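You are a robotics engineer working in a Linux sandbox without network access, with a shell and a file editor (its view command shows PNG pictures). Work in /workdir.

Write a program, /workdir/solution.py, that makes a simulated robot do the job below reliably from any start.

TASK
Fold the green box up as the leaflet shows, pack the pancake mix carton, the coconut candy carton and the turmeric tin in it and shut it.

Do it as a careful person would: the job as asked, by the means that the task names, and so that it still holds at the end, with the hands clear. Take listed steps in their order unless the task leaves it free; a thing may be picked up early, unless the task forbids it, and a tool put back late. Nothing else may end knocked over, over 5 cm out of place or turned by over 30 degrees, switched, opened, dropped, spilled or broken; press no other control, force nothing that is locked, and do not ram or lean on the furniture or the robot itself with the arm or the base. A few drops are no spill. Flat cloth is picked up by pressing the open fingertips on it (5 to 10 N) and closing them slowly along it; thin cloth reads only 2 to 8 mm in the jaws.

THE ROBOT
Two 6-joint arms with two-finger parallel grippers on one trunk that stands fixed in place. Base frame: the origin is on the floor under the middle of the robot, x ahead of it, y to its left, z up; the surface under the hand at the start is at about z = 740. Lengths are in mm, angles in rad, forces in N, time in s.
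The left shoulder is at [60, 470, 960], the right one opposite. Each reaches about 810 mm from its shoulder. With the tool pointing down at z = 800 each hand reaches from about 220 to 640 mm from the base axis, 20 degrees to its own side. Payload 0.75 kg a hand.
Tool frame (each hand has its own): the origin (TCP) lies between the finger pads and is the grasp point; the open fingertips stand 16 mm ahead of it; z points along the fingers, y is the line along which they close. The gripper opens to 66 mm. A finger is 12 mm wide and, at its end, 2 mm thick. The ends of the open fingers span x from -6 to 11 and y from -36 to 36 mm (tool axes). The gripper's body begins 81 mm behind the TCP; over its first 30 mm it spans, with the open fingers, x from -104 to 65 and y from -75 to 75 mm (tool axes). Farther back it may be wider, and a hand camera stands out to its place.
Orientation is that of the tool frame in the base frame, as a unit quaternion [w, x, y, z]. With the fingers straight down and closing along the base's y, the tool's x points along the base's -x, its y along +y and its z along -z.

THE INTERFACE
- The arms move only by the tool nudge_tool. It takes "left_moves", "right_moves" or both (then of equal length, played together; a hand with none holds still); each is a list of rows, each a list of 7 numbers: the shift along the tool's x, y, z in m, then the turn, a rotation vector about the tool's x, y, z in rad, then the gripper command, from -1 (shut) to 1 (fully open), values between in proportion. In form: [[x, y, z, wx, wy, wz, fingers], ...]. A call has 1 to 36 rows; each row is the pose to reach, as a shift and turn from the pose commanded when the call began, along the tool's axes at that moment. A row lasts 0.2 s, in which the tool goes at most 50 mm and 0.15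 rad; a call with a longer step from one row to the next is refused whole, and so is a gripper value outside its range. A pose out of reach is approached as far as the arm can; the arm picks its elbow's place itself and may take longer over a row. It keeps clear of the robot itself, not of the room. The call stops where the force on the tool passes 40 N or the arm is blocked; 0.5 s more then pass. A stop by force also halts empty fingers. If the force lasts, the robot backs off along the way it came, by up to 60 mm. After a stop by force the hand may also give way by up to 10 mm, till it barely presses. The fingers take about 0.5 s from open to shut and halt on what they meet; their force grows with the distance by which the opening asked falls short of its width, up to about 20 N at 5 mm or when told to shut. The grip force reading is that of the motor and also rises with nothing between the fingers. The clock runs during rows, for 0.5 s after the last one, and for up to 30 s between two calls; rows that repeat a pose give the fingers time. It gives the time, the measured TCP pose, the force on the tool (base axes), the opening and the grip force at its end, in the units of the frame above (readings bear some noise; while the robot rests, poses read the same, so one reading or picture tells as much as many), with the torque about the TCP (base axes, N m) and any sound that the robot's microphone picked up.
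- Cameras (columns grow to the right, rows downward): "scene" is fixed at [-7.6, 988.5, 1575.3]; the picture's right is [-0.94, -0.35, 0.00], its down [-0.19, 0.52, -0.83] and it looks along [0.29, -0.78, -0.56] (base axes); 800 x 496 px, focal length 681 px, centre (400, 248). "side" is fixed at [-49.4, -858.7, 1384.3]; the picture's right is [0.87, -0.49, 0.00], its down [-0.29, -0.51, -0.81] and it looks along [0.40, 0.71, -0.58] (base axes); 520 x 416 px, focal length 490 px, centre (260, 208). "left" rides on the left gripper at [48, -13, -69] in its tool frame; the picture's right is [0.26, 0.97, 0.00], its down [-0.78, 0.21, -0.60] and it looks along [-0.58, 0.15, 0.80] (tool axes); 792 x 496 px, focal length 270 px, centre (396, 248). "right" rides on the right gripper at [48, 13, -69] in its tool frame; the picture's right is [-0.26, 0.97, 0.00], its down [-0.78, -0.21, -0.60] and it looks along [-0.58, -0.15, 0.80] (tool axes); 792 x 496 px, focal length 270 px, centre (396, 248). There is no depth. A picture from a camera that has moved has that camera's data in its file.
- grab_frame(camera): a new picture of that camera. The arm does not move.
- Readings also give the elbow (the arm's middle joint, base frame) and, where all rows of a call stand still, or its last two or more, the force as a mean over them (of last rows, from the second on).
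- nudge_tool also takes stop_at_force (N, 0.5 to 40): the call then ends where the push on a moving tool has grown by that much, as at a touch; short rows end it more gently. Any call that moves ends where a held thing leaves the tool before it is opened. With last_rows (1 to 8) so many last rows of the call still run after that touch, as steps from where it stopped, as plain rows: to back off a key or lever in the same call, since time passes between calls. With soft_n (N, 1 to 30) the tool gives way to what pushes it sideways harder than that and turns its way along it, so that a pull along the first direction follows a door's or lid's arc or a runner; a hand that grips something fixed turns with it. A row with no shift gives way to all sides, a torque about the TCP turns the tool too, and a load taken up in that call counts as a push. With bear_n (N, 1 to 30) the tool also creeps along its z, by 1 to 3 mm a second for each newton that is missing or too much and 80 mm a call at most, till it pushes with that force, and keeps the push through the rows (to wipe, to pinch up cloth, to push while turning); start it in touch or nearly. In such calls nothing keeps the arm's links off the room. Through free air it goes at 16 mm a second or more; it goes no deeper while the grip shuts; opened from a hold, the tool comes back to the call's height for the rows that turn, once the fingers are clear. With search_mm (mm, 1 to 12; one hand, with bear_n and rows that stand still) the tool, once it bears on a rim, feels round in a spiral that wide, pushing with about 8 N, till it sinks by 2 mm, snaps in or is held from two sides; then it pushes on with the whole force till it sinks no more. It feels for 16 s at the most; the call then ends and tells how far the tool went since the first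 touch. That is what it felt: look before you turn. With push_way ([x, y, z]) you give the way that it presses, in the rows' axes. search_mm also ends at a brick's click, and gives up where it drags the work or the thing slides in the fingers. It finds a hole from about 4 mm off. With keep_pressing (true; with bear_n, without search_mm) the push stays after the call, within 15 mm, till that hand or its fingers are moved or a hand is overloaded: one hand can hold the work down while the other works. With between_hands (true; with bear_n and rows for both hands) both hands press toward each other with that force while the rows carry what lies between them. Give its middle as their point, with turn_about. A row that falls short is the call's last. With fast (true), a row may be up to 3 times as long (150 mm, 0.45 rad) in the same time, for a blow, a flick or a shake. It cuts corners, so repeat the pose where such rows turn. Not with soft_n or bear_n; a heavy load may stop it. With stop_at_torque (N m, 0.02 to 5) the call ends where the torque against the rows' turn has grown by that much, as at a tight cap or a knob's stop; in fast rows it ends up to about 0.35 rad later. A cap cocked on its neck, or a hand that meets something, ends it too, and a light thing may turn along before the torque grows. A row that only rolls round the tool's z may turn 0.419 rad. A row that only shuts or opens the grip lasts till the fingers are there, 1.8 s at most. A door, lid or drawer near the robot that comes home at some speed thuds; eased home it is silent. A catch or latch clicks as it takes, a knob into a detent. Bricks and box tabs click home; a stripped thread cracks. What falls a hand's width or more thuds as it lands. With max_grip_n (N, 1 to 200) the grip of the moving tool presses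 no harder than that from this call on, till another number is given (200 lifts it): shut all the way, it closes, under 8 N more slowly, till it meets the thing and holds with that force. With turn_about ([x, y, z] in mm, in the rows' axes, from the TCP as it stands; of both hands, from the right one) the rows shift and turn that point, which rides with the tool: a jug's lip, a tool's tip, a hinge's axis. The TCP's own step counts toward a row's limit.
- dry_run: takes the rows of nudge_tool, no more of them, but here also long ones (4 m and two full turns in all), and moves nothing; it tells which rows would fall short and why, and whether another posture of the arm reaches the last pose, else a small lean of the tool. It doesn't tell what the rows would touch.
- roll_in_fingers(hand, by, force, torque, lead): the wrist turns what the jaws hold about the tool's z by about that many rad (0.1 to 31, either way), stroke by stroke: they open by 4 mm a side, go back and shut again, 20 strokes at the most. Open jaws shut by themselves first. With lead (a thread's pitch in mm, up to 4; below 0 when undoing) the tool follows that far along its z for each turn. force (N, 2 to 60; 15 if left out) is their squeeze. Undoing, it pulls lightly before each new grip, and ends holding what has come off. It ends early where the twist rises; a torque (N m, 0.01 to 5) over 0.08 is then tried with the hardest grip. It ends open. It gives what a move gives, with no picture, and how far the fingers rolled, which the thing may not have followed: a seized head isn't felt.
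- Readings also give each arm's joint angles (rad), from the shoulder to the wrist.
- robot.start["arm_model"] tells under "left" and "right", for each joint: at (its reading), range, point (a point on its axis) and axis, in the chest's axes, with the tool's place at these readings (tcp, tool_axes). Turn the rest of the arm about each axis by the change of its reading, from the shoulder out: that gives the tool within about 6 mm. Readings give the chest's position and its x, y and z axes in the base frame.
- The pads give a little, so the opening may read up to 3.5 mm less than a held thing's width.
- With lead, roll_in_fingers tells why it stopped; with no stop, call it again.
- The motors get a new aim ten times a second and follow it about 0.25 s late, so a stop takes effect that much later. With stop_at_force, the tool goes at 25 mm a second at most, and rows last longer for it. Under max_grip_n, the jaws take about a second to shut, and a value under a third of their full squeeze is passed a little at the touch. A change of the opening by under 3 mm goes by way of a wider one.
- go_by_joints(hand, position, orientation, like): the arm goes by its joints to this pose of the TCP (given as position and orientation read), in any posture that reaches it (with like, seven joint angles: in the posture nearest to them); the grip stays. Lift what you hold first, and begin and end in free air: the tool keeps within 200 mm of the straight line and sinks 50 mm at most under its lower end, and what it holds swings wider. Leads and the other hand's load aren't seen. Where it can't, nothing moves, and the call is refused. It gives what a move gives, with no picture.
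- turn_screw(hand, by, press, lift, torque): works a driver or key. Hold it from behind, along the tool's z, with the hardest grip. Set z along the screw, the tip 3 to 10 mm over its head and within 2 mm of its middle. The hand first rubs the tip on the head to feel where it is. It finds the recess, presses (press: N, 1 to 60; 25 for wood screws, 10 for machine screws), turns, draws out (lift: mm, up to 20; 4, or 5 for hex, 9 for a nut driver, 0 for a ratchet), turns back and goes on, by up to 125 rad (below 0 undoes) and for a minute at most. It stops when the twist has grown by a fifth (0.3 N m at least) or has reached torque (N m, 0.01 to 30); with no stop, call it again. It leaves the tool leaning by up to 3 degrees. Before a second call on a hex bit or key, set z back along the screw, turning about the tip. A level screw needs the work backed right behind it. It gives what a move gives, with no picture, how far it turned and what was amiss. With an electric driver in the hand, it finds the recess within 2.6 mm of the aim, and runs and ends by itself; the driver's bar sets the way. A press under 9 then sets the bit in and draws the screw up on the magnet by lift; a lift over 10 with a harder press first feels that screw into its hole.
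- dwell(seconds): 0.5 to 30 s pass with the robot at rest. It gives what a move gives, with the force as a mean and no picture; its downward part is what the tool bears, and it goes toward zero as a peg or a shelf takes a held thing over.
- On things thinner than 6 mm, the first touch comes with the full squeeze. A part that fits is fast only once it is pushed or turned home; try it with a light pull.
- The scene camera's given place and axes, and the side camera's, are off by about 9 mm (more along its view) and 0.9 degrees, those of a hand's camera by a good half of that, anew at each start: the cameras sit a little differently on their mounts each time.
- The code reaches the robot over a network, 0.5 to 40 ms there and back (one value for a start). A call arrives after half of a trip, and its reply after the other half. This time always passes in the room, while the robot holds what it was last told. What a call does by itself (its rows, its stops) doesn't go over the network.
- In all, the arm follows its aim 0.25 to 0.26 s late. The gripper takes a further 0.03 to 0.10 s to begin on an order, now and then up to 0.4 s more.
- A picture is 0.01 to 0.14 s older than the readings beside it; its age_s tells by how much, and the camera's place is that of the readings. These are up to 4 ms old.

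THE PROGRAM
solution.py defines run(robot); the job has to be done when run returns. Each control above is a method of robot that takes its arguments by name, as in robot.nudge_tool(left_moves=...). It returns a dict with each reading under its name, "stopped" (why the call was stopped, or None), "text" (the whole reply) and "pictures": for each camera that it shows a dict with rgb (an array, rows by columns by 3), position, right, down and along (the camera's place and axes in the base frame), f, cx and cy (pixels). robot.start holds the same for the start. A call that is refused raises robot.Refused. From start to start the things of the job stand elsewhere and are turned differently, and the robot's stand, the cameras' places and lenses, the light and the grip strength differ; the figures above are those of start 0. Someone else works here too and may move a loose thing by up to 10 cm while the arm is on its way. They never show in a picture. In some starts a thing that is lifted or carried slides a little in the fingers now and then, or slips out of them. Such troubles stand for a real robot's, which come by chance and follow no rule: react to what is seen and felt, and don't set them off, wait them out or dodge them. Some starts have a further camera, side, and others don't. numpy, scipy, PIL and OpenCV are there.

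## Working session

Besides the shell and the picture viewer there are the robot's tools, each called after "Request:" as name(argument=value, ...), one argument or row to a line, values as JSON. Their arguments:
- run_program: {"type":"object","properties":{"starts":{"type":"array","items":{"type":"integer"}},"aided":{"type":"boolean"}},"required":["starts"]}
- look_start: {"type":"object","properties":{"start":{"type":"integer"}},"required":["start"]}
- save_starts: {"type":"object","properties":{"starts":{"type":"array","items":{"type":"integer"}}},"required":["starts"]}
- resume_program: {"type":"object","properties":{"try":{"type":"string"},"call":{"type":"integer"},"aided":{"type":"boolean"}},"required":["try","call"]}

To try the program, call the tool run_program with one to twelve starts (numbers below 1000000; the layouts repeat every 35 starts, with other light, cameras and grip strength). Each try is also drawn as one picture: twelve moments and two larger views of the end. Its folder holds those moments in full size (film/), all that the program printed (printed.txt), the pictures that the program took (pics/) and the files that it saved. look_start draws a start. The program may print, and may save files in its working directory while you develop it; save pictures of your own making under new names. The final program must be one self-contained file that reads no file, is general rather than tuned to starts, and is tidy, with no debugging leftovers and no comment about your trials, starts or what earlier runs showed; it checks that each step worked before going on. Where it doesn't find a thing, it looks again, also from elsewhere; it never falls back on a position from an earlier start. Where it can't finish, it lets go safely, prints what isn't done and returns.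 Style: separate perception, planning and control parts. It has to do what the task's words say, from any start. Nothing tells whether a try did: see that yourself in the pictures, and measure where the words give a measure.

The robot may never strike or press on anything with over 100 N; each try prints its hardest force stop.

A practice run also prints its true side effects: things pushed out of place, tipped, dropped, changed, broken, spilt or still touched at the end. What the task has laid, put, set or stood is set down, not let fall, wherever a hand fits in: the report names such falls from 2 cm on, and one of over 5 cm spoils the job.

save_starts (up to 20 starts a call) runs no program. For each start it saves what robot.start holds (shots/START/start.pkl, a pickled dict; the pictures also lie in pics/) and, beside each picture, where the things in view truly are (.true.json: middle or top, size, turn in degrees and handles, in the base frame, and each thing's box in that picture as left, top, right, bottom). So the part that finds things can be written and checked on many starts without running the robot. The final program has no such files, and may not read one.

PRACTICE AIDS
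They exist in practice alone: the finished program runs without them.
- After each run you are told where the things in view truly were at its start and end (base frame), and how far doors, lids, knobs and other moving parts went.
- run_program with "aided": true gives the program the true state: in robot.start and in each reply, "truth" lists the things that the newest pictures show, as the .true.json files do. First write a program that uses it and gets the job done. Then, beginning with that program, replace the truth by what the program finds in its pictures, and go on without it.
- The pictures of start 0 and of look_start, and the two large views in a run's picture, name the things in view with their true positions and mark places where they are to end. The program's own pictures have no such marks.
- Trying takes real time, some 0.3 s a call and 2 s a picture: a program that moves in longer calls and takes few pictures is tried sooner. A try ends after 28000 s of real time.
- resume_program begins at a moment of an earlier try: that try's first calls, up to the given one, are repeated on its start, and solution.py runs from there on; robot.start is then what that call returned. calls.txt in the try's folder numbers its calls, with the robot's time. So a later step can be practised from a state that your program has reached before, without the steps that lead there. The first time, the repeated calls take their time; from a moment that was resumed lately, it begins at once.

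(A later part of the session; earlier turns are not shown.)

```bash
cd /workdir; wc -l src/*.py dev/common_dev.py dev/e32.py; cat tools/build.sh; cat dev/common_dev.py dev/e32.py
```

```text
   320 src/a_model.py
   456 src/b_perception.py
   633 src/c_planning.py
   223 src/d_control.py
   918 src/e_job.py
   186 dev/common_dev.py
    10 dev/e32.py
  2746 total
#!/bin/bash
# build.sh [extra files]: concatenates src into solution.py
cd /workdir; cat src/[a-z]_*.py "$@" > solution.py

import pickle, os
def frame(z, x):
    z=unit(z); x=unit(np.array(x,float)-z*(np.array(x)@z))
    return np.array([x,np.cross(z,x),z]).T
def tips(p,R,lat=0.0):
    return pose(np.asarray(p,float)-R@np.array([5.0,lat,16.0]),R)
DOWN=frame([0,0,-1],[-1,0,0])
def truth_box(reply):
    T={t['name']:t for t in reply['truth']}; b=T['green box']
    return on_table(*b['centre'][:2],rad(b['yaw']))
def angles(reply):
    return {t['name'][10:]:t['now'] for t in reply.get('truth',[]) if 'now' in t and abs(t['now'])>.5}
def dev_calibrate(H,box):
    views=[]
    c=box.place[:3,3]
    for h,sg in (('left',1),('right',-1)):
        H.move({other(h):[pose([300,-sg*400,980],DOWN)]},step=40)
        for (dx,dy,z,tx,ty,yaw) in [(-30,120,900,0,-.3,0),(-60,60,830,.3,-.5,1.2),(-10,130,820,-.1,-.2,-1.2),(-100,20,850,.5,-.6,0),(0,170,810,.3,0,0.3),(-70,80,880,-.1,-.6,-.7),(-40,100,810,.5,-.7,.8)]:
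            R=frame([tx,ty*sg,-1],[-np.cos(yaw),np.sin(yaw)*sg,0])
            T=pose([c[0]+dx,c[1]+(dy if sg>0 else -dy-130),z],R)
            if H[h].calibration.joints(T) is None: print('skip'); continue
            H.move({h:[T,T]},step=40); views.append(H.look(h))
            print(h,'err',np.round(H[h].pose[:3,3]-T[:3,3],1))
    H.move({'right':[pose([300,-400,980],DOWN)]},step=40)
    box,n,doubt=fit_box(views,box,shift=10,reaches=(30,20,12,8,5,3,3),calibrations=[H[h].calibration for h in HANDS])
    print('box',np.round(box.place[:2,3],1),np.degrees(yaw_of(box.place)),n,doubt)
    for h in HANDS: v=H[h].calibration.values; print(h,np.round(np.degrees(v[:12]),2),np.round(v[12:15],1),np.round(np.degrees(v[15:]),2))
    return box,views
def save_state(H,box,name):
    pickle.dump((H.hand,box),open('/workdir/tmp/state_%s.pkl'%name,'wb')) if False else None
    pickle.dump(dict(hands={h:{k:v for k,v in vars(H[h]).items() if k not in('arm','calibration')}|dict(values=H[h].calibration.values) for h in HANDS},place=box.place,angles=box.angles),open('/workdir/tmp/state_%s.pkl'%name,'wb'))
def load_state(robot,name):
    s0=pickle.load(open('/workdir/shots/0/start.pkl','rb'))
    st=robot.start
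    class R0: start=s0
    H=Hands(R0); H.robot=robot
    d=pickle.load(open('/workdir/tmp/state_%s.pkl'%name,'rb'))
    for h in HANDS:
        v=dict(d['hands'][h]); H[h].calibration.values=v.pop('values'); vars(H[h]).update(v)
    return H,Box(d['place'],d['angles'])

def show(H,tag,cam='scene'):
    r=H.robot.grab_frame(camera=cam)
    T={t['name']:t for t in r.get('truth',[])}
    b=T.get('green box',{})
    print(tag,b.get('centre'),b.get('yaw'),b.get('tilt'),angles(r),'| F',H['left'].force,H['right'].force)
def tip_of(H,h,box):
    return np.round(apply(inverse(box.place)@H[h].pose,[5,0,16]),1)
def bt(box,p,z,x,lat=0.0):
    "tip pose given in box frame"
    return box.place@tips(p,frame(z,x),lat)
def stiffness(H):
    "regress joint torque on lag"
    rows=[]
    for h,told,q,F,M,way in H.log:
        a=H[h].arm; _,_,axes,T=a.links(q)
        rows.append((told-q, -(a.levers(q,T[:3,3])@F/1000+axes@M), a.weight_torques(q)))
    d,t,g=map(np.array,zip(*rows))
    K=[]
    for j in range(6):
        A=np.c_[d[:,j],g[:,j]]; c=np.linalg.lstsq(A,t[:,j],rcond=None)[0]; K.append(c[0])
        print('joint',j,np.round(c,2),'rms',np.round(np.std(t[:,j]-A@c),3),'of',np.round(np.std(t[:,j]),3))
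    return np.array(K)
def _key(r): return '/workdir/tmp/st/%.2f_%.1f_%.1f.pkl'%(r['t'],r['left_position'][0],r['right_position'][1])
_send=Hands.send
def _saving_send(self,*a,**k):
    return _save(self,_send(self,*a,**k))
def _save(self,r):
    if os.environ.get('MOCK'): return r
    pickle.dump({h:{k:v for k,v in vars(self[h]).items() if k not in('arm','calibration')}|dict(values=self[h].calibration.values) for h in HANDS}|dict(reply={k:v for k,v in r.items() if k!='pictures'}),open(_key(r),'wb'))
    return r
Hands.send=_saving_send
def resume(robot,fallback='cal12'):
    H,box=load_state(robot,fallback)
    import glob
    num=lambda f:np.array(os.path.basename(f)[:-4].split('_'),float)
    fs=[f for f in glob.glob('/workdir/tmp/st/*.pkl') if np.all(abs(num(f)-num(_key(robot.start)))<(3,4,4))]
    ds=[pickle.load(open(f,'rb')) for f in sorted(fs,key=os.path.getmtime,reverse=True)]
    far=lambda d:sum(np.abs(np.array(d['reply'][h+'_position'])-robot.start[h+'_position']).max()+.2*abs(d['reply'][h+'_grip_width']-robot.start[h+'_grip_width']) for h in HANDS)+abs(d['reply']['t']-robot.start['t'])
    if not ds: raise SystemExit('RESYNC!! '+_key(robot.start))
    d=min(ds,key=far); print('resumed at',_key(robot.start)[16:],'off %.2f'%far(d))
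    for h in HANDS:
        v=dict(d[h]); H[h].calibration.values=v.pop('values'); vars(H[h]).update(v)
    H.reply=robot.start
    return H,None
TN={'near side':'right side','far side':'left side','near wing':'right lid wing','far wing':'left lid wing','flap':'lid flap','inner':'inner wall','top':'wall top','front':'front wall','back':'back wall','lid':'lid',
 'near front ear':'right front ear','far front ear':'left front ear','near back ear':'right back ear','far back ear':'left back ear'}
_known={}
GAUGE=[np.eye(4)]
def true_box(H,look=False):
    if look: H.robot.grab_frame(camera='scene')
    if 'green box' not in _known: return Box(np.eye(4))
    b=_known['green box']
    return Box(GAUGE[0]@on_table(*b['centre'][:2],rad(b['yaw'])),{n:rad(_known['green box '+t]['now']) for n,t in TN.items() if 'green box '+t in _known})
_count=[0]
def dev_keep(self,tag,views,extra=None):
    if os.environ.get('MOCK'): return
    _count[0]+=1
    pickle.dump(dict(views=[dict(rgb=cv2.imencode('.jpg',v.rgb[:,:,::-1],[1,97,cv2.IMWRITE_JPEG_SAMPLING_FACTOR,cv2.IMWRITE_JPEG_SAMPLING_FACTOR_444])[1],bgr=1,f=v.f,c=v.centre+.5,given=v.given,q=v.q,slack=v.slack,hand=None if v.calibration is None else ('left' if v.calibration.arm.side>0 else 'right'),values=None if v.calibration is None else v.calibration.values) for v in views],extra=extra),open('k%03d_%s.pkl'%(_count[0],tag),'wb'))
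Job.keep=dev_keep
_look=Hands.look
class Spy:
    def _t(s,r):
        for t in r.get('truth',[]): _known[t['name']]=t
        return r
    def nudge_tool(s,**k): return s._t(s.robot.nudge_tool(**k))
    def dwell(s,**k): return s._t(s.robot.dwell(**k))
    def __init__(s,robot): s.robot=robot; s.Refused=robot.Refused; s.start=robot.start
    def grab_frame(s,**k):
        r=s.robot.grab_frame(**k)
        for t in r.get('truth',[]): _known[t['name']]=t
        return r
    def __getattr__(s,n): return getattr(s.robot,n)
_locate=Job.locate
OVERRIDE=[True]
def dev_locate(self,*a,**k):
    loose=dict(self.loose)
    if os.environ.get('MOCK'): self.loose={}; return
    try: _locate(self,*a,**k)
    finally:
      if 'green box' in _known:
        t=true_box(self.hands); b=self.box
        d=apply(inverse(t.place),b.place[:3,3])[:2]; dy=np.degrees(wrap(yaw_of(b.place)-yaw_of(t.place)))
        errs={n:np.degrees(b.angles[n]-t.angles[n]) for n in PANELS}
        lim=lambda n:(2.5 if t.angles['lid']+t.angles['back']<.15 else 6) if n in('lid','back') else 30 if n in('top','inner','front') else 14 if 'ear' in n else 10
        bad=[n for n in loose if abs(errs[n])>lim(n)]; far=np.abs(d).max()>8 or abs(dy)>3
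        print('  SEE k%d'%_count[0],'BAD' if bad or far else '',np.round(d,1),'%.1f'%dy,' '.join('%s%s %.0f:%+.0f'%('' if n in loose else '~',''.join(w[0] for w in n.split()) if ' ' in n else n,np.degrees(t.angles[n]),e) for n,e in errs.items() if n in loose or abs(e)>9))
        pickle.dump((t.place,t.angles),open('k%03d_true.pkl'%_count[0],'wb'))
        if OVERRIDE[0] and (bad or far): self.box=Box(t.place,b.angles|{n:t.angles[n] for n in loose})
Job.locate=dev_locate
_survey=Job.survey
def dev_survey(self):
    _known.update({t['name']:t for t in self.hands.robot.start.get('truth',[])})
    _survey(self)
    if 'truth' in self.hands.robot.start:
        GAUGE[0]=self.box.place@inverse(true_box(self.hands).place)
    pickle.dump(dict({k:v for k,v in vars(self).items() if k not in('hands','arms','box')},gauge=GAUGE[0],mounts=self.hands.mounts),open('job.pkl','wb'))
Job.survey=dev_survey
def dev_report(self,t,h,S):
    H=self.hands; hand=H[h]; b=true_box(H); a=b.angles[S.name]; S2=S.on(b); p=S2.place(hand.pose,1,hand.width)
    sh=apply(inverse(S.frame)@S2.frame,[0,0,0])
    print(t,'tip',np.round(p,1),'r,u %.1f %.1f'%(p@(np.cos(a),np.sin(a)),p@(-np.sin(a),np.cos(a))),'F',np.round(S.across(hand.force)),'ang %.1f'%np.degrees(a),np.round(sh[:2]))
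Job.report=dev_report
def job(robot,folder):
    H,box=resume(robot); H.robot=Spy(robot)
    J=Job.__new__(Job); J.hands=H; J.arms={h:H[h].arm for h in HANDS}
    vars(J).update(pickle.load(open('/workdir/runs/%s/job.pkl'%folder,'rb'))); GAUGE[0]=J.gauge; J.riding={}; J.loose={}; J.table=J.table>.4
    for c,m in J.mounts.items():
        if m.shape==(6,): v=H.look(c); v.slack=m; v.update(); m=v.camera
        H.mounts[c]=m
    for c in (*HANDS,*J.cameras): H.robot.grab_frame(camera=c)
    J.box=true_box(H)
    for n in GOODS:
        if n in _known: J.places[n]=GAUGE[0]@on_table(*_known[n]['centre'][:2],rad(_known[n]['yaw']))
        if in_the_box(n,J.places[n],J.box): J.riding[n]=inverse(J.box.place)@J.places[n]
    return J
def state(J): print('STATE t%.0f'%J.hands.reply['t'],np.round(J.box.place[:2,3]),round(np.degrees(yaw_of(J.box.place))),{''.join(w[0] for w in n.split()) if ' ' in n else n:round(np.degrees(a)) for n,a in J.box.angles.items() if abs(a)>.03})

def short(b,least=.03): return ' '.join('%s=%.0f'%(''.join(w[0] for w in n.split()) if ' ' in n else n,np.degrees(a)) for n,a in b.angles.items() if abs(a)>least)

import builtins
def print(*a,**k):
    if os.environ.get('MOCK'): return builtins.print(*a,**k)
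    with open('log.txt','a') as f: builtins.print(*a,file=f,**k)
def say(*a): builtins.print(*a); print(*a) if not os.environ.get('MOCK') else 0
def start_number(): return int(os.getcwd().split('start')[-1]) if 'start' in os.getcwd() else int(os.environ.get('START',0))
MISS=[float(x) for x in os.environ.get("MISS","").split()]
def mock_job(J,robot):
    J.box=Box(truth_box(robot.start)); V=[View(p) for p in robot.start['pictures'].values()]; J.table_edge=find_table_edge(V); J.leaflet=find_leaflet(V); J.table=GRID[...,0]>J.table_edge; print('edge',J.table_edge,'leaflet',None if J.leaflet is None else np.round(J.leaflet[:2,3])); _known.update({t['name']:t for t in robot.start['truth']})
    J.places={n:on_table(*_known[n]['centre'][:2],rad(_known[n]['yaw'])) for n in GOODS}; Job.spot_good=lambda s,w,n:True
    def after(name,effect):
        f=getattr(Job,name)
        def g(s,*a):
            r=f(s,*a); effect(s,*a); return r
        setattr(Job,name,g)
    after('snap_tabs',lambda s,S:setattr(s.hands,'heard','click, click'))
    after('pick_up',lambda s,n,b:[setattr(s.hands[h],'width',GOODS[n].size[1]) for h in HANDS])
    Job.carry=lambda s,n,b:(s.pick_up(n,b),s.let_up(*HANDS),s.places.__setitem__(n,b))
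    def fetched(s,n,views=()): s.places[n]=pose(-65*X)@s.places[n]
    Job.look_for=fetched
    _po=Job.push_over; Job.push_over=lambda s,*a:(_po(s,*a),(20,MISS.pop(0) if MISS else 0))[1]
    _take=Hands.take
    def take(s,r):
        _take(s,r); s['right'].width=max(s['right'].width,2); s['left'].width=max(s['left'].width,2); s['right'].force=s['right'].force+(0,-6,0)
    Hands.take=take
_run=run
OVERRIDE[0]=False
def run(robot):
    J=[]; init=Job.__init__
    def keep(s,r): init(s,r); J.append(s)
    Job.__init__=keep
    if os.environ.get('MOCK'):
        Job.survey=lambda s:mock_job(s,robot); globals()['search_lid']=lambda v,b:b
    _run(Spy(robot)); H=J[0].hands
    say('END t%.0f'%H.reply['t'],round(J[0].lid_angle),list(J[0].riding))
```

```bash
cd /workdir; tools/build.sh dev/common_dev.py dev/e32.py; cd tmp; for k in 0 5 12; do (LAYOUT=$k START=$k N=1200 python3 ../tools/mock.py 2>&1 | grep -E "Trouble|Stopped|Error|END|Traceback" | head -20) & done; wait
```

```text
END t0 178 ['pancake mix carton', 'coconut candy carton', 'turmeric tin']
END t0 178 ['pancake mix carton', 'coconut candy carton', 'turmeric tin']
END t0 178 ['pancake mix carton', 'coconut candy carton', 'turmeric tin']
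```

```bash
cd /workdir; cat src/[a-z]_*.py | grep -v "# DEBUG" > tmp/tidy.py; python3 -m py_compile tmp/tidy.py && wc -l tmp/tidy.py; python3 -m pyflakes tmp/tidy.py 2>&1 | head -20; grep -nE "self\.keep|self\.report|tipnote|lid_note|true_box|short\(|state\(|agreeing|doubt|open\(|pickle|import " tmp/tidy.py; grep -n "#" tmp/tidy.py; grep -v "# DEBUG" src/e_job.py | sed -n 1,470p
```

```text
2490 tmp/tidy.py
python3.13: No module named pyflakes
2:import re
3:from collections import Counter
4:from functools import cached_property
5:from itertools import product
7:import cv2
8:import numpy as np
9:from scipy.optimize import minimize
10:from scipy.spatial.distance import cdist
11:from scipy.spatial.transform import Rotation
544:    doubt = np.sqrt(np.diag(np.linalg.inv(information)))
545:    agreeing = int(np.sum(np.abs(offset - J @ step) < 1.0))
546:    return box, agreeing, dict(zip(["x", "y", "yaw", *creases], doubt))
1667:        self.box, agreeing, _ = fit_box(high + low, box, shift=25, reaches=(30, 20, 12, 8, 5, 3, 3), calibrations=calibrations)
1763:        self.keep_pressing()
1963:            self.keep_pressing()
13:# =====================================================================================
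14:# MODELS: rigid motions, the arms and the card. Lengths in mm, angles in rad.
15:# =====================================================================================
20:TIP, TIP_HALF = np.array([4.0, 0.0, 16.0]), 5.1  # the middle of the fingers' ends in the tool's frame, and half their width
192:# The blank lies flat in the box's frame: origin under the middle of its floor, y toward the lid.
322:# =====================================================================================
323:# PERCEPTION
324:# =====================================================================================
777:# =====================================================================================
778:# PLANNING
779:# =====================================================================================
1409:# =====================================================================================
1410:# CONTROL: the two hands
1411:# =====================================================================================
1631:# =====================================================================================
1632:# CONTROL: the job
1633:# =====================================================================================
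1906:        if height < -6:  # The edge overhangs the table, and the inner fingertip has met the card.


# =====================================================================================
# CONTROL: the job
# =====================================================================================

class Job:
    def __init__(self, robot):
        self.hands = Hands(robot)
        self.arms = {h: self.hands[h].arm for h in HANDS}
        self.cameras = [name for name in robot.start["pictures"] if name not in HANDS]
        self.box = self.leaflet = self.table = self.table_edge = None
        self.places, self.riding, self.pins, self.loose, self.swept = {}, {}, {}, {}, {}

    def obstacles(self, without=None, leaflet=True):
        """Balls on the leaflet and on the goods that lie about."""
        goods = [good_balls(n, T) for n, T in self.places.items() if n != without and n not in self.riding]
        return np.vstack([np.zeros((0, 4)), *goods] + ([leaflet_balls(self.leaflet)] if leaflet and self.leaflet is not None else []))

    def look_from(self, left, right):
        poses = {"left": looking_pose(1, *left), "right": looking_pose(-1, *right)}
        self.hands.move({h: [T, T] for h, T in poses.items()}, step=45)
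        return [self.hands.look(h) for h in HANDS]

    def survey(self):
        """Find everything, and calibrate both arms on the blank's outline."""
        hands = self.hands
        calibrations = [hands[h].calibration for h in HANDS]
        first = [hands.look(h) for h in HANDS]
        high = first + [view for look in HIGH_LOOKS for view in self.look_from(look, look)]
        fixed = [hands.look(camera) for camera in self.cameras]
        place = find_blank(high + fixed)
        if place is None:
            raise Failed("the green box was not found")
        low = [view for looks in zip(INNER_LOOKS, OUTER_LOOKS) for view in self.look_from(*looks)]
        hands.move({"left": [looking_pose(1, *OUTER_LOOKS[-1])]}, step=45)
        low += [view for looks in list(zip(OUTER_LOOKS, INNER_LOOKS))[::-1] for view in self.look_from(*looks)]
        box, _, _ = fit_box(high, Box(place), shift=25, reaches=(40, 30, 20, 12, 8, 5), calibrations=calibrations)
        self.box, agreeing, _ = fit_box(high + low, box, shift=25, reaches=(30, 20, 12, 8, 5, 3, 3), calibrations=calibrations)
        fit_box(fixed, self.box, shift=0.01, reaches=(20, 12, 8, 5, 3))
        hands.mounts = {camera: view.camera for camera, view in zip(self.cameras, fixed)}
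        views = high + low + fixed
        self.leaflet, self.table_edge = find_leaflet(high + fixed), find_table_edge(high + fixed)
        self.table = find_table(views)
        if self.leaflet is not None:
            x, y = apply(inverse(self.leaflet), np.dstack([GRID, np.zeros(GRID.shape[:2])]))[..., :2].transpose(2, 0, 1)
            self.table &= (x < 0) | (np.abs(y) > 215)
        for name in GOODS:
            self.look_for(name, views)
        for hand in HANDS[::-1]:
            self.park(hand)

    def look_over(self, look=HIGH_LOOKS[1]):
        """Pictures of the whole table, with both hands high up and out of the way."""
        for h in HANDS[::-1]:
            self.go(h, Way(looking_pose(self.arms[h].side, *look), OPEN))
        return [self.hands.look(camera) for camera in (*HANDS, *self.cameras)]

    def look_for(self, name, views=()):
        """Find a good wherever it lies on the table, from more places as long as it does not show."""
        views = list(views)
        for look in (None, *HIGH_LOOKS[::-1], OUTER_LOOKS[-1]):
            views += self.look_over(look) if look else []
            place = find_good(views, name, self.table) if views else None
            if place is not None:
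                self.places[name] = place
                return
        raise Failed(f"the {name} was not found")

    def expect(self, name, usual, low=None, high=None):
        """Take a crease to stand at its usual degrees. With a range, the next look measures it."""
        self.box = self.box.folded({name: rad(usual)})
        if high is not None:
            self.loose[name] = (low, high)

    def locate(self, views=(), cameras=None):
        """Bring the model of the box up to date, with new pictures of all cameras that see anything."""
        cameras = [h for h in HANDS if h not in self.pins] + self.cameras if cameras is None else cameras
        views = [*views, *map(self.hands.look, cameras)]
        loose, self.loose = self.loose, {}
        box = track_box(views, self.box, loose, 4 if self.pins else 9)
        if misfit(views, box) > 0.04:
            box = min(box, track_box(views, search_place(views, self.box), loose, 9), key=lambda b: misfit(views, b))
        shift, self.box = apart(self.box.place, box.place)[0], box
        for name in self.riding:
            self.places[name] = box.place @ self.riding[name]
        if self.pins and shift > 25:
            raise Failed("the box has moved")

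    def inspect(self, worker, stance):
        """Locate the box from where a hand is and also from aside, so that even a slight lift of a panel shows."""
        hands = self.hands
        here, views = Way(hands[worker].goal, OPEN), [hands.look(worker)]
        obstacles = np.vstack([self.obstacles(), standing_balls(self.box), hands.balls(other(worker))])
        glance = plan_glance(self.arms[worker], self.box, stance, obstacles)
        if glance:
            self.go(worker, glance)
        self.locate(views)
        if glance:
            self.go(worker, here)

    def workplace(self, x, y, yaw, margin):
        """A place for the box near the wanted one, well on the table and clear of the leaflet."""
        place = on_table(max(x, self.table_edge + 70), y, rad(yaw))
        return place if self.leaflet is None else clear_of_leaflet(self.box, place, self.leaflet, margin)

    def make_room(self, target):
        for name in sorted(GOODS, key=lambda name: -abs(self.places[name][1, 3])):
            if in_the_way(name, self.places[name], self.box, target):
                self.carry(name, free_spot(name, self.places[name], self.box, target, self.table, self.table_edge, self.obstacles(name)))

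    def angle(self, name):
        """How far a crease is folded, in degrees. The two creases of the wall's top count as one."""
        return np.degrees(self.box.angles[name] + (self.box.angles["inner"] if name == "top" else 0))

    @property
    def lid_angle(self):
        """How far the lid has come from lying open, in degrees: 180 when shut."""
        return self.angle("back") + self.angle("lid")

    def go(self, name, way):
        self.hands.go(name, way, np.vstack([self.obstacles(), standing_balls(self.box)]))

    def park(self, name):
        point = np.array([330.0, 380.0 * self.arms[name].side, 900.0])
        self.go(name, Way(pose(point, leaning(self.arms[name], point, 0)), OPEN))

    def press(self, ways, force, above=35):
        """Bring hands down on way points till each bears with about this force."""
        for h, way in ways.items():
            self.go(h, way.shifted(above * Z))
            self.pins[h] = (way, force, 0.6 * force)
        self.hands.move({h: [w.shifted(8 * Z)] for h, w in ways.items()}, step=9, free=False)
        self.hands.move({h: [w.shifted(0 * Z, -Z * share * force) for share in (0, 0.3, 0.6)] for h, w in ways.items()}, step=6, free=False)
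        self.keep_pressing()
        return {h: self.pins[h][2] for h in ways}

    def keep_pressing(self):
        """Put right the force of the hands that hold something down."""
        for _ in range(4):
            ways = {}
            for h, (way, force, push) in self.pins.items():
                missing = force - self.hands[h].force[2]
                if abs(missing) > 3.5:
                    push = max(push + np.clip(0.8 * missing, -8, 8), 0.4 * force)
                    self.pins[h], ways[h] = (way, force, push), [way.shifted(0 * Z, -Z * push)]
            if not ways:
                break
            self.hands.move(ways, free=False)

    def let_up(self, *names, height=45):
        goals = {h: self.hands[h].goal for h in names}
        self.pins = {h: pin for h, pin in self.pins.items() if h not in names}
        self.hands.move({h: [T, pose(10 * Z) @ T, pose(height * Z) @ T] for h, T in goals.items()}, step=10, free=False)

    def drag(self, place):
        """Slide the blank to a place with a hand at each end of its floor."""
        plans = plan_drag(self.arms, self.box, place, self.table_edge, self.obstacles())
        spots, plans = {h: (0, plans[h][0], CARD) for h in HANDS}, {h: plans[h][1] for h in HANDS}
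        push = self.press(plans, 14)
        hands = self.hands
        first = {h: hands[h].pose[:3, 3] for h in HANDS}
        shifts = {h: [apply(blend(self.box.place, place, share), spot) - apply(self.box.place, spot)
                      for share in np.linspace(0.125, 1, 8)] for h, spot in spots.items()}
        hands.move({h: [plans[h].shifted(s, -Z * push[h]) for s in shifts[h]] for h in HANDS}, step=8, free=False)
        lead = dict.fromkeys(HANDS, 0 * Z)
        for _ in range(3):
            short = {h: (shifts[h][-1] - hands[h].pose[:3, 3] + first[h]) * (1, 1, 0) for h in HANDS}

            if max(map(np.linalg.norm, short.values())) < 3:
                break
            lead = {h: lead[h] + short[h] for h in HANDS}
            hands.move({h: [plans[h].shifted(shifts[h][-1] + lead[h], -Z * push[h])] for h in HANDS}, step=5, free=False)
        for hand in (hands[h] for h in HANDS):
            hand.aim = hand.q
        self.let_up(*HANDS)
        self.box = Box(place, self.box.angles)
        self.locate()

    def touch_down(self, name, way):
        """Lower a hand toward a way point in small steps, till it rests lightly on what lies about there."""
        hands, hand = self.hands, self.hands[name]
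        hands.move({name: [way.shifted(10 * Z), way.shifted(5 * Z)]}, step=4, free=False)
        free, lowest, unmoved = hand.force[2], hand.pose[2, 3], 0
        for height in np.arange(3.8, -18, -1.2):
            hands.move({name: [way.shifted(height * Z)]}, free=False)
            unmoved = (unmoved + 1) * (hand.pose[2, 3] > lowest - 0.4)
            lowest = hand.pose[2, 3]
            eased = 1.5 * unmoved * (lowest < way.T[2, 3] + 2.5)

            if unmoved and hand.force[2] > free + 7 - eased:
                break

    def raise_end(self, stance):
        """Lift the lid's end of the blank by friction on its edge, so that it comes to rest a little off the table."""
        hands, hand = self.hands, self.hands["right"]
        hands.move({"right": [stance.way(stance.OUTER, stance.length + 14, 9, SCOOP)]}, max_grip_n=200)
        hands.settle("right")
        self.touch_down("right", stance.way(stance.OUTER, stance.length + 14, -CARD / 2, SCOOP))
        hands.set_grip("right", [0.0] * 6, 4)
        first = stance.place(hand.pose, stance.OUTER, hand.width)[1]
        hand.restart_from(holding_way(stance, 0, first - 7, -9))
        ways = [holding_way(stance, 0, first - low, -7) for low in (5, 3, 3)]
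        radius, width = stance.length + 13 - (OPEN - hand.width) / 2, hand.width
        ways += [edge_way(stance, a, radius, first, width) for a in (0.2, 0.6, 1.2, 2, 3.5, 5.5, 8, 11, 14, 17, 20, 23, 23, 23)]
        hands.move({"right": ways}, step=13, free=False, slew=0.008, max_grip_n=5)
        hands.move({"right": [edge_way(stance, a, radius, first, width) for a in (23, 23, 18, 13, 9)]}, step=13, free=False, max_grip_n=5)
        hands.set_grip("right", [OPEN] * 2, 200)
        hands.move({"right": [stance.way(stance.OUTER, stance.length + 14, 62, SCOOP)]}, step=15, free=False)
        self.expect("lid", 3, 0, 16)

    def bend_lid(self, stance, angle):
        """Get a fingertip under the lid's end and fold it up well beyond where it is to rest."""
        hands = self.hands
        out, up = stance.edge(angle)
        low = max(up - 16, 2.5)
        hands.move({"right": [stance.way(stance.OUTER, out + 14, low + rise, RAMP) for rise in (20, 0)]}, step=12, free=False)
        hands.settle("right")
        hands.move({"right": [stance.way(stance.OUTER, out - 22, low, RAMP)]}, step=6, free=False)
        hands.move({"right": bending_ways(stance, np.linspace(angle + 4, LID_SET, 12))}, step=20, free=False)
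        hands.dwell(4)
        ways = bending_ways(stance, np.linspace(LID_SET, 0.4 * LID_SET, 6))
        hands.move({"right": ways + [ways[-1].shifted(stance.frame[:3, :3] @ (45, 0, 20))]}, step=20, free=False)
        self.expect("lid", 35, 0, 50)

    def crease_lid(self):
        """Fold the lid up some way, and crease its wings and its flap while they are in the air."""
        stance, swept = plan_precrease(self.arms, self.box, "lid", self.obstacles())
        lid = card_balls(self.box.folded({"lid": rad(LID_SET)}), family("lid"))
        pin = plan_pin(self.arms["left"], self.box, [(0, 128), (0, 136)], [(swept, 16, 0), (lid, 8, 0), (standing_balls(self.box), 4, 0), (self.obstacles(), 15, 0)])
        self.park("left")
        self.go("right", stance.way(stance.OUTER, stance.length + 14, 30, SCOOP))
        self.press({"left": pin}, 20)
        self.locate()
        for _ in range(7):
            if self.angle("lid") > 25:
                break
            if self.angle("lid") > 2:
                self.bend_lid(stance.on(self.box), self.angle("lid"))
            else:
                self.raise_end(stance.on(self.box))
            self.inspect("right", stance)
        else:
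            raise Failed("the lid could not be lifted")
        for name in ("far wing", "near wing", "flap"):
            for _ in range(2):
                if self.angle(name) < PRECREASED and self.angle("lid") > 10:
                    self.turn_pinched(name, *((108, 1) if name == "flap" else (88, self.angle("lid"))))
                    self.locate()
        self.let_up("left")
        self.locate()

    def turn_pinched(self, name, final, lid):
        """Pinch a wing or the flap of the raised lid and turn it to some degrees, while the lid comes to some others."""
        hands, first = self.hands, (self.angle(name), self.angle("lid"))
        hold = plan_pinch(self.arms, self.box, name, np.linspace(first, (final, lid), 5), np.vstack([self.obstacles(), hands.balls("left")]))
        start = pinching_ways(self.box, name, *hold, [first], 36.0)[0]
        self.go("right", start.shifted(-(95 if "wing" in name else 55) * start.T[:3, 2]))
        hands.move({"right": [start]}, step=12)
        hands.settle("right")
        hands.set_grip("right", [0.0] * 3, 200)
        hands.move({"right": pinching_ways(self.box, name, *hold, np.linspace(first, (final, lid), 14))}, step=25, free=False)
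        hands.dwell(2.5)
        back = pinching_ways(self.box, name, *hold, np.linspace((final, lid), (final / 2, max(lid, 6)), 6))
        free = Way(back[-1].T, 30.0)
        hands.move({"right": back + [free, free, free.shifted(-(95 if "wing" in name else 55) * free.T[:3, 2])]}, step=20, free=False)
        self.expect(name, 0.6 * final - 6, 0, 90)
        self.expect("lid", max(lid, 12), 0, 45)

    def catch_edge(self, worker, stance, force):
        """Set the outer fingertip on the table beside a flat edge and shut it softly against that. Gives its height."""
        hands, hand = self.hands, self.hands[worker]
        hands.move({worker: [stance.way(stance.OUTER, stance.length + 9, 9, SCOOP)]}, max_grip_n=200)
        hands.settle(worker)
        way = stance.way(stance.OUTER, stance.length + 5, -CARD / 2, SCOOP)
        self.touch_down(worker, way)
        height = stance.place(hand.pose, stance.OUTER)[1]
        if height < -6:  # The edge overhangs the table, and the inner fingertip has met the card.
            hands.move({worker: [way.shifted((height + 9) * Z)]}, free=False)
            hands.settle(worker)
        give = stance.across(hand.give(way.at, stance.frame[:3, 0] * (force + 4)))
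        sink, T = max((5 + give[0]) * np.sin(rad(-SCOOP)) + give[1], 0) + 1, hand.goal
        ways = [Way(pose(-Z * sink * share) @ T, width) for share, width in ((0.3, OPEN), (0.55, 56), (0.8, 46), (1, 34), (1, 0), (1, 0), (1, 0))]
        hands.move({worker: ways}, step=50, free=False, max_grip_n=force)
        return max(stance.place(hand.pose, stance.OUTER, hand.width)[1], -1) - np.sin(rad(-SCOOP)) * (OPEN - hand.width) / 2

    def lever_side(self, worker, stance):
        """Crease a flat side by one of its ears, which is far easier to lift, so that it stays off the table."""
        hands, hand = self.hands, self.hands[worker]
        low = self.catch_edge(worker, stance, 6)
        hand.restart_from(levering_ways(stance, low - 7, [(0, 0)])[0])
        ways = [levering_ways(stance, low - slack, [(0, 0)])[0] for slack in (5, 3.5, 2, 1)]
        deep = self.angle(stance.ear) > 7
        ways += levering_ways(stance, low, LEVER_STEPS if deep else LEVER_STEPS[:7])
        hands.move({worker: ways}, step=20, free=False, slew=0.010, max_grip_n=6)
        self.expect(stance.name, 15 if deep else 1, 0, 36)
        self.expect(stance.ear, 27 if deep else 13, -3, 60)
        self.let_panel_go(worker, stance)

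    def lift_by_tip(self, worker, stance):
        """Crease a flat panel that bends easily by friction on its edge, so that it stays off the table."""
        hands, hand = self.hands, self.hands[worker]
        low = self.catch_edge(worker, stance, 6)
        hand.restart_from(holding_way(stance, 0, low - 7, 4))
        ways = [holding_way(stance, 0, low - slack, 4) for slack in (5, 3.5, 2, 1)]
        ways += [holding_way(stance, a, polar(stance.length, a)[1] + low, 4) for a in 56 * np.linspace(0.08, 1, 12) ** 1.5]
        hands.move({worker: ways}, step=20, free=False, slew=0.010, max_grip_n=6)
        self.expect("top", 13, 0, 39)
        self.expect("inner", 4)
        self.let_panel_go(worker, stance)

    def let_panel_go(self, worker, stance):
        hand = self.hands[worker]
        outs = stance.place(hand.pose, stance.OUTER, hand.width)[0] + 20, stance.length + 9
        self.hands.set_grip(worker, [OPEN], 200)
        self.hands.move({worker: [stance.way(stance.OUTER, out, 66, SCOOP) for out in outs]}, step=12, free=False)

    def lift_panel(self, worker, stance):
        """Get a fingertip well under a raised edge and carry it on till it stands steeply."""
        hands, hand, angle = self.hands, self.hands[worker], self.angle(stance.name)
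        out, up = stance.edge(angle)
        low = max(up - 11, 1.5)
        hands.move({worker: [stance.way(stance.OUTER, out + beside, height, SCOOP) for beside, height in ((12, 62), (10, low + 8), (5, low))]},
                   step=12, free=False, max_grip_n=200)
        hands.set_grip(worker, [0.0] * 5, 6)
        ways = [holding_way(stance, a, stance.edge(a)[1] + max(low - up, -9), 4) for a in np.linspace(angle, 66, 10)]
        hands.move({worker: ways}, step=20, free=False, slew=0.010, max_grip_n=7)


    def get_behind(self, worker, stance):
        """Lift a panel till it is seen to lean on the fingertip. Gives the stance as the box then lies."""
        name, least = stance.name, 6
        self.locate()
        for _ in range(10):
            self.keep_pressing()
            stance, rest, front = stance.on(self.box), self.angle(name), self.angle("front")
            if rest > 52:
                out, up = stance.edge(min(rest, 85))
                self.hands.move({worker: [stance.way(stance.OUTER, out + 14, up + rise, SCOOP) for rise in (15, -12)]}, step=12, free=False)
                return stance
            if rest >= least:
                self.lift_panel(worker, stance)
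                if name == "top":
                    self.expect("front", 23)
                self.expect(name, 48 if name == "top" else 77, 0, 93)
                self.locate()
                if self.angle(name) > (32 if name == "top" else 55):
                    return stance.on(self.box)
                self.let_panel_go(worker, stance)
                if name == "top":
                    self.expect("front", front, 0, 30)
                self.expect(name, rest, 0, 60)
                least = min(rest + 3, 13)
            elif "side" in name:
                self.lever_side(worker, ear_stance(self.box, stance))
                least = 6
            elif name == "top":
                self.lift_by_tip(worker, stance)
                least = 6
            else:
                break
            self.inspect(worker, stance)
        raise Failed(f"the {name} could not be lifted")

    def press_over(self, worker, stance, final):
        """Push a standing panel over and bear down on it. Gives by how many mm it stays short of some degrees."""
        hands, hand, radius = self.hands, self.hands[worker], stance.length - 10

        def tip():
            return stance.place(hand.pose, stance.OUTER, hand.width)

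        ways = over_ways(stance, np.linspace(88, 132, 6))
        hands.move({worker: ways}, step=6, free=False, max_grip_n=200)
        aim, goal = polar(radius, 132, CARD / 2), polar(radius, final, CARD / 2)
        aim += (aim - tip()).clip(-5, 5) * (1, 0)
        give = stance.across(hand.give(ways[-1].at, stance.frame[:3, [0, 2]] @ polar(1, 234)))
        slant = np.array([-np.clip(give[0] / give[1], 0.45, 0.9), -1])
        for _ in range(8):
            miss = tip()[1] - goal[1]
            if miss < 1:
                break
            aim += np.clip(min(0.7 * miss + 1.5, (30 - np.linalg.norm(hand.force)) / 2), 0, 10) * slant
            hands.move({worker: [stance.way(stance.OUTER, *aim, SCOOP / 2, AJAR, (-3, -5))] * 6}, step=3, free=False)
        return tip()[1] - goal[1]

    def push_over(self, worker, stance, final, hold):
        """Fold a raised panel over to some degrees, and hold it there. Gives its resistance and how far it stayed short."""
        hands, finger, radius = self.hands, stance.OUTER, stance.length - 10
        hands[worker].grip = hands[worker].width
        if "side" in stance.name:
            hands.move({worker: sweeping_ways(stance, np.linspace(0, 90, 7))}, step=20, free=False, max_grip_n=200)
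            hands.dwell(1)
            hands.move({worker: sweeping_ways(stance, np.linspace(75, 0, 6))}, step=20, free=False)
        miss = self.press_over(worker, stance, final)
        hands.dwell(hold)
        force = np.linalg.norm(hands[worker].force)
        ways = [stance.way(finger, *polar(radius - 3, a, 6), SCOOP / 2, AJAR) for a in np.linspace(final - 15, 0.6 * final, 3)]
        out = polar(stance.length, 0.6 * final - 8)[0] + 10
        ways += [stance.way(finger, out, up, SCOOP / 2, AJAR) for up in (radius, stance.length + 25)]
        hands.move({worker: ways}, step=12, free=False)
        return force, miss

    def judge_side(self, stance, force, miss):
        """Tell by touch how a side came to rest. Where it stayed short, the ear at its other end has jammed."""
        name, short = stance.name, np.clip(miss - 1.5, 0, 9)
        if force < 6:
            self.expect(name, 42, 15, 111)
        else:
            self.expect(name, 92 - 1.3 * short)
            self.swept[name] = stance.along
        for ear in family(name)[1:]:
            self.expect(ear, *((5, -36, 45) if force < 6 else (2.2 * short - 24,)))

    def fold_over(self, name, final, hold):
        """Crease a panel so far over that it springs back to about upright."""
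        worker, stance, pin = plan_fold(self.arms, self.box.folded({"back": 0, "lid": 0}), name, final, self.obstacles(),
                                       self.swept.pop(name, None))
        self.park(other(worker))
        self.go(worker, stance.way(stance.OUTER, stance.length + 8, 70 if "side" in name else 90, SCOOP))
        self.press({other(worker): pin}, 22, 35 if "side" in name else 60)
        if "wing" in name:
            self.expect("lid", 0)
        force, miss = self.push_over(worker, self.get_behind(worker, stance), final, hold)
        if "side" in name:
            self.judge_side(stance, force, miss)
        else:
            self.expect(name, 0.6 * final - 5, 30, 111)
        self.locate()
        self.let_up(other(worker))
        if "wing" in name:
            self.expect("lid", 7, 0, 20)
            self.locate()

    def turn_ear(self, worker, name, hold, final):
        """Pinch an ear and turn it about its crease to some degrees."""
        hands, angle = self.hands, self.angle(name)
        self.go(worker, ear_ways(self.box, name, *hold, [angle], OPEN)[0].shifted(55 * Z))
        self.expect(name, angle, angle - 12, angle + 12)
        self.locate()
        angle = self.angle(name)
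        start = ear_ways(self.box, name, *hold, [angle], 30.0)[0]
        hands.move({worker: [start.shifted(35 * Z), start]}, step=12)
        hands.settle(worker)
        first = max(angle, EAR_GRIPPED)
        hands.move({worker: ear_ways(self.box, name, *hold, np.linspace(angle, first + 0.1, 4), 18.0)}, step=10, free=False)
        hands.set_grip(worker, [0.0] * 5, 10)
        there = ear_ways(self.box, name, *hold, np.linspace(first, final, 20))
        hands.move({worker: there}, step=25, free=False)
        hands.dwell(2.5)
        held = 1.6 < hands[worker].width < 7
        back = ear_ways(self.box, name, *hold, [-90, *np.linspace(final, 90, 7)])[2:]
        free = Way(back[-1].T, 24.0)
        hands.move({worker: back + [free, free, free, free.shifted(25 * Z), Way(free.shifted(55 * Z).T, OPEN)]},
                   step=25, free=False, max_grip_n=200)
        self.expect(name, 88, *(() if held else (-45, 108)))
        self.locate()

    def fold_ears(self, end, final):
        worker, holds, pin = plan_ears(self.arms, self.box, end, self.obstacles())
        self.park(worker)
        self.press({other(worker): pin}, 15)
        for name, hold in holds.items():
            if self.angle(name) < EAR_FOLDED:
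                self.turn_ear(worker, name, hold, final)
        self.let_up(other(worker))

    def curl_inner_wall(self, stance):
        """Crease the inner wall till its edge stands well off the table."""
        inner = Stance(self.box, "top", 0, stance.lean, stance.flip)
        self.go("left", inner.way(inner.OUTER, inner.length + 8, inner.length + 10, SCOOP))
```

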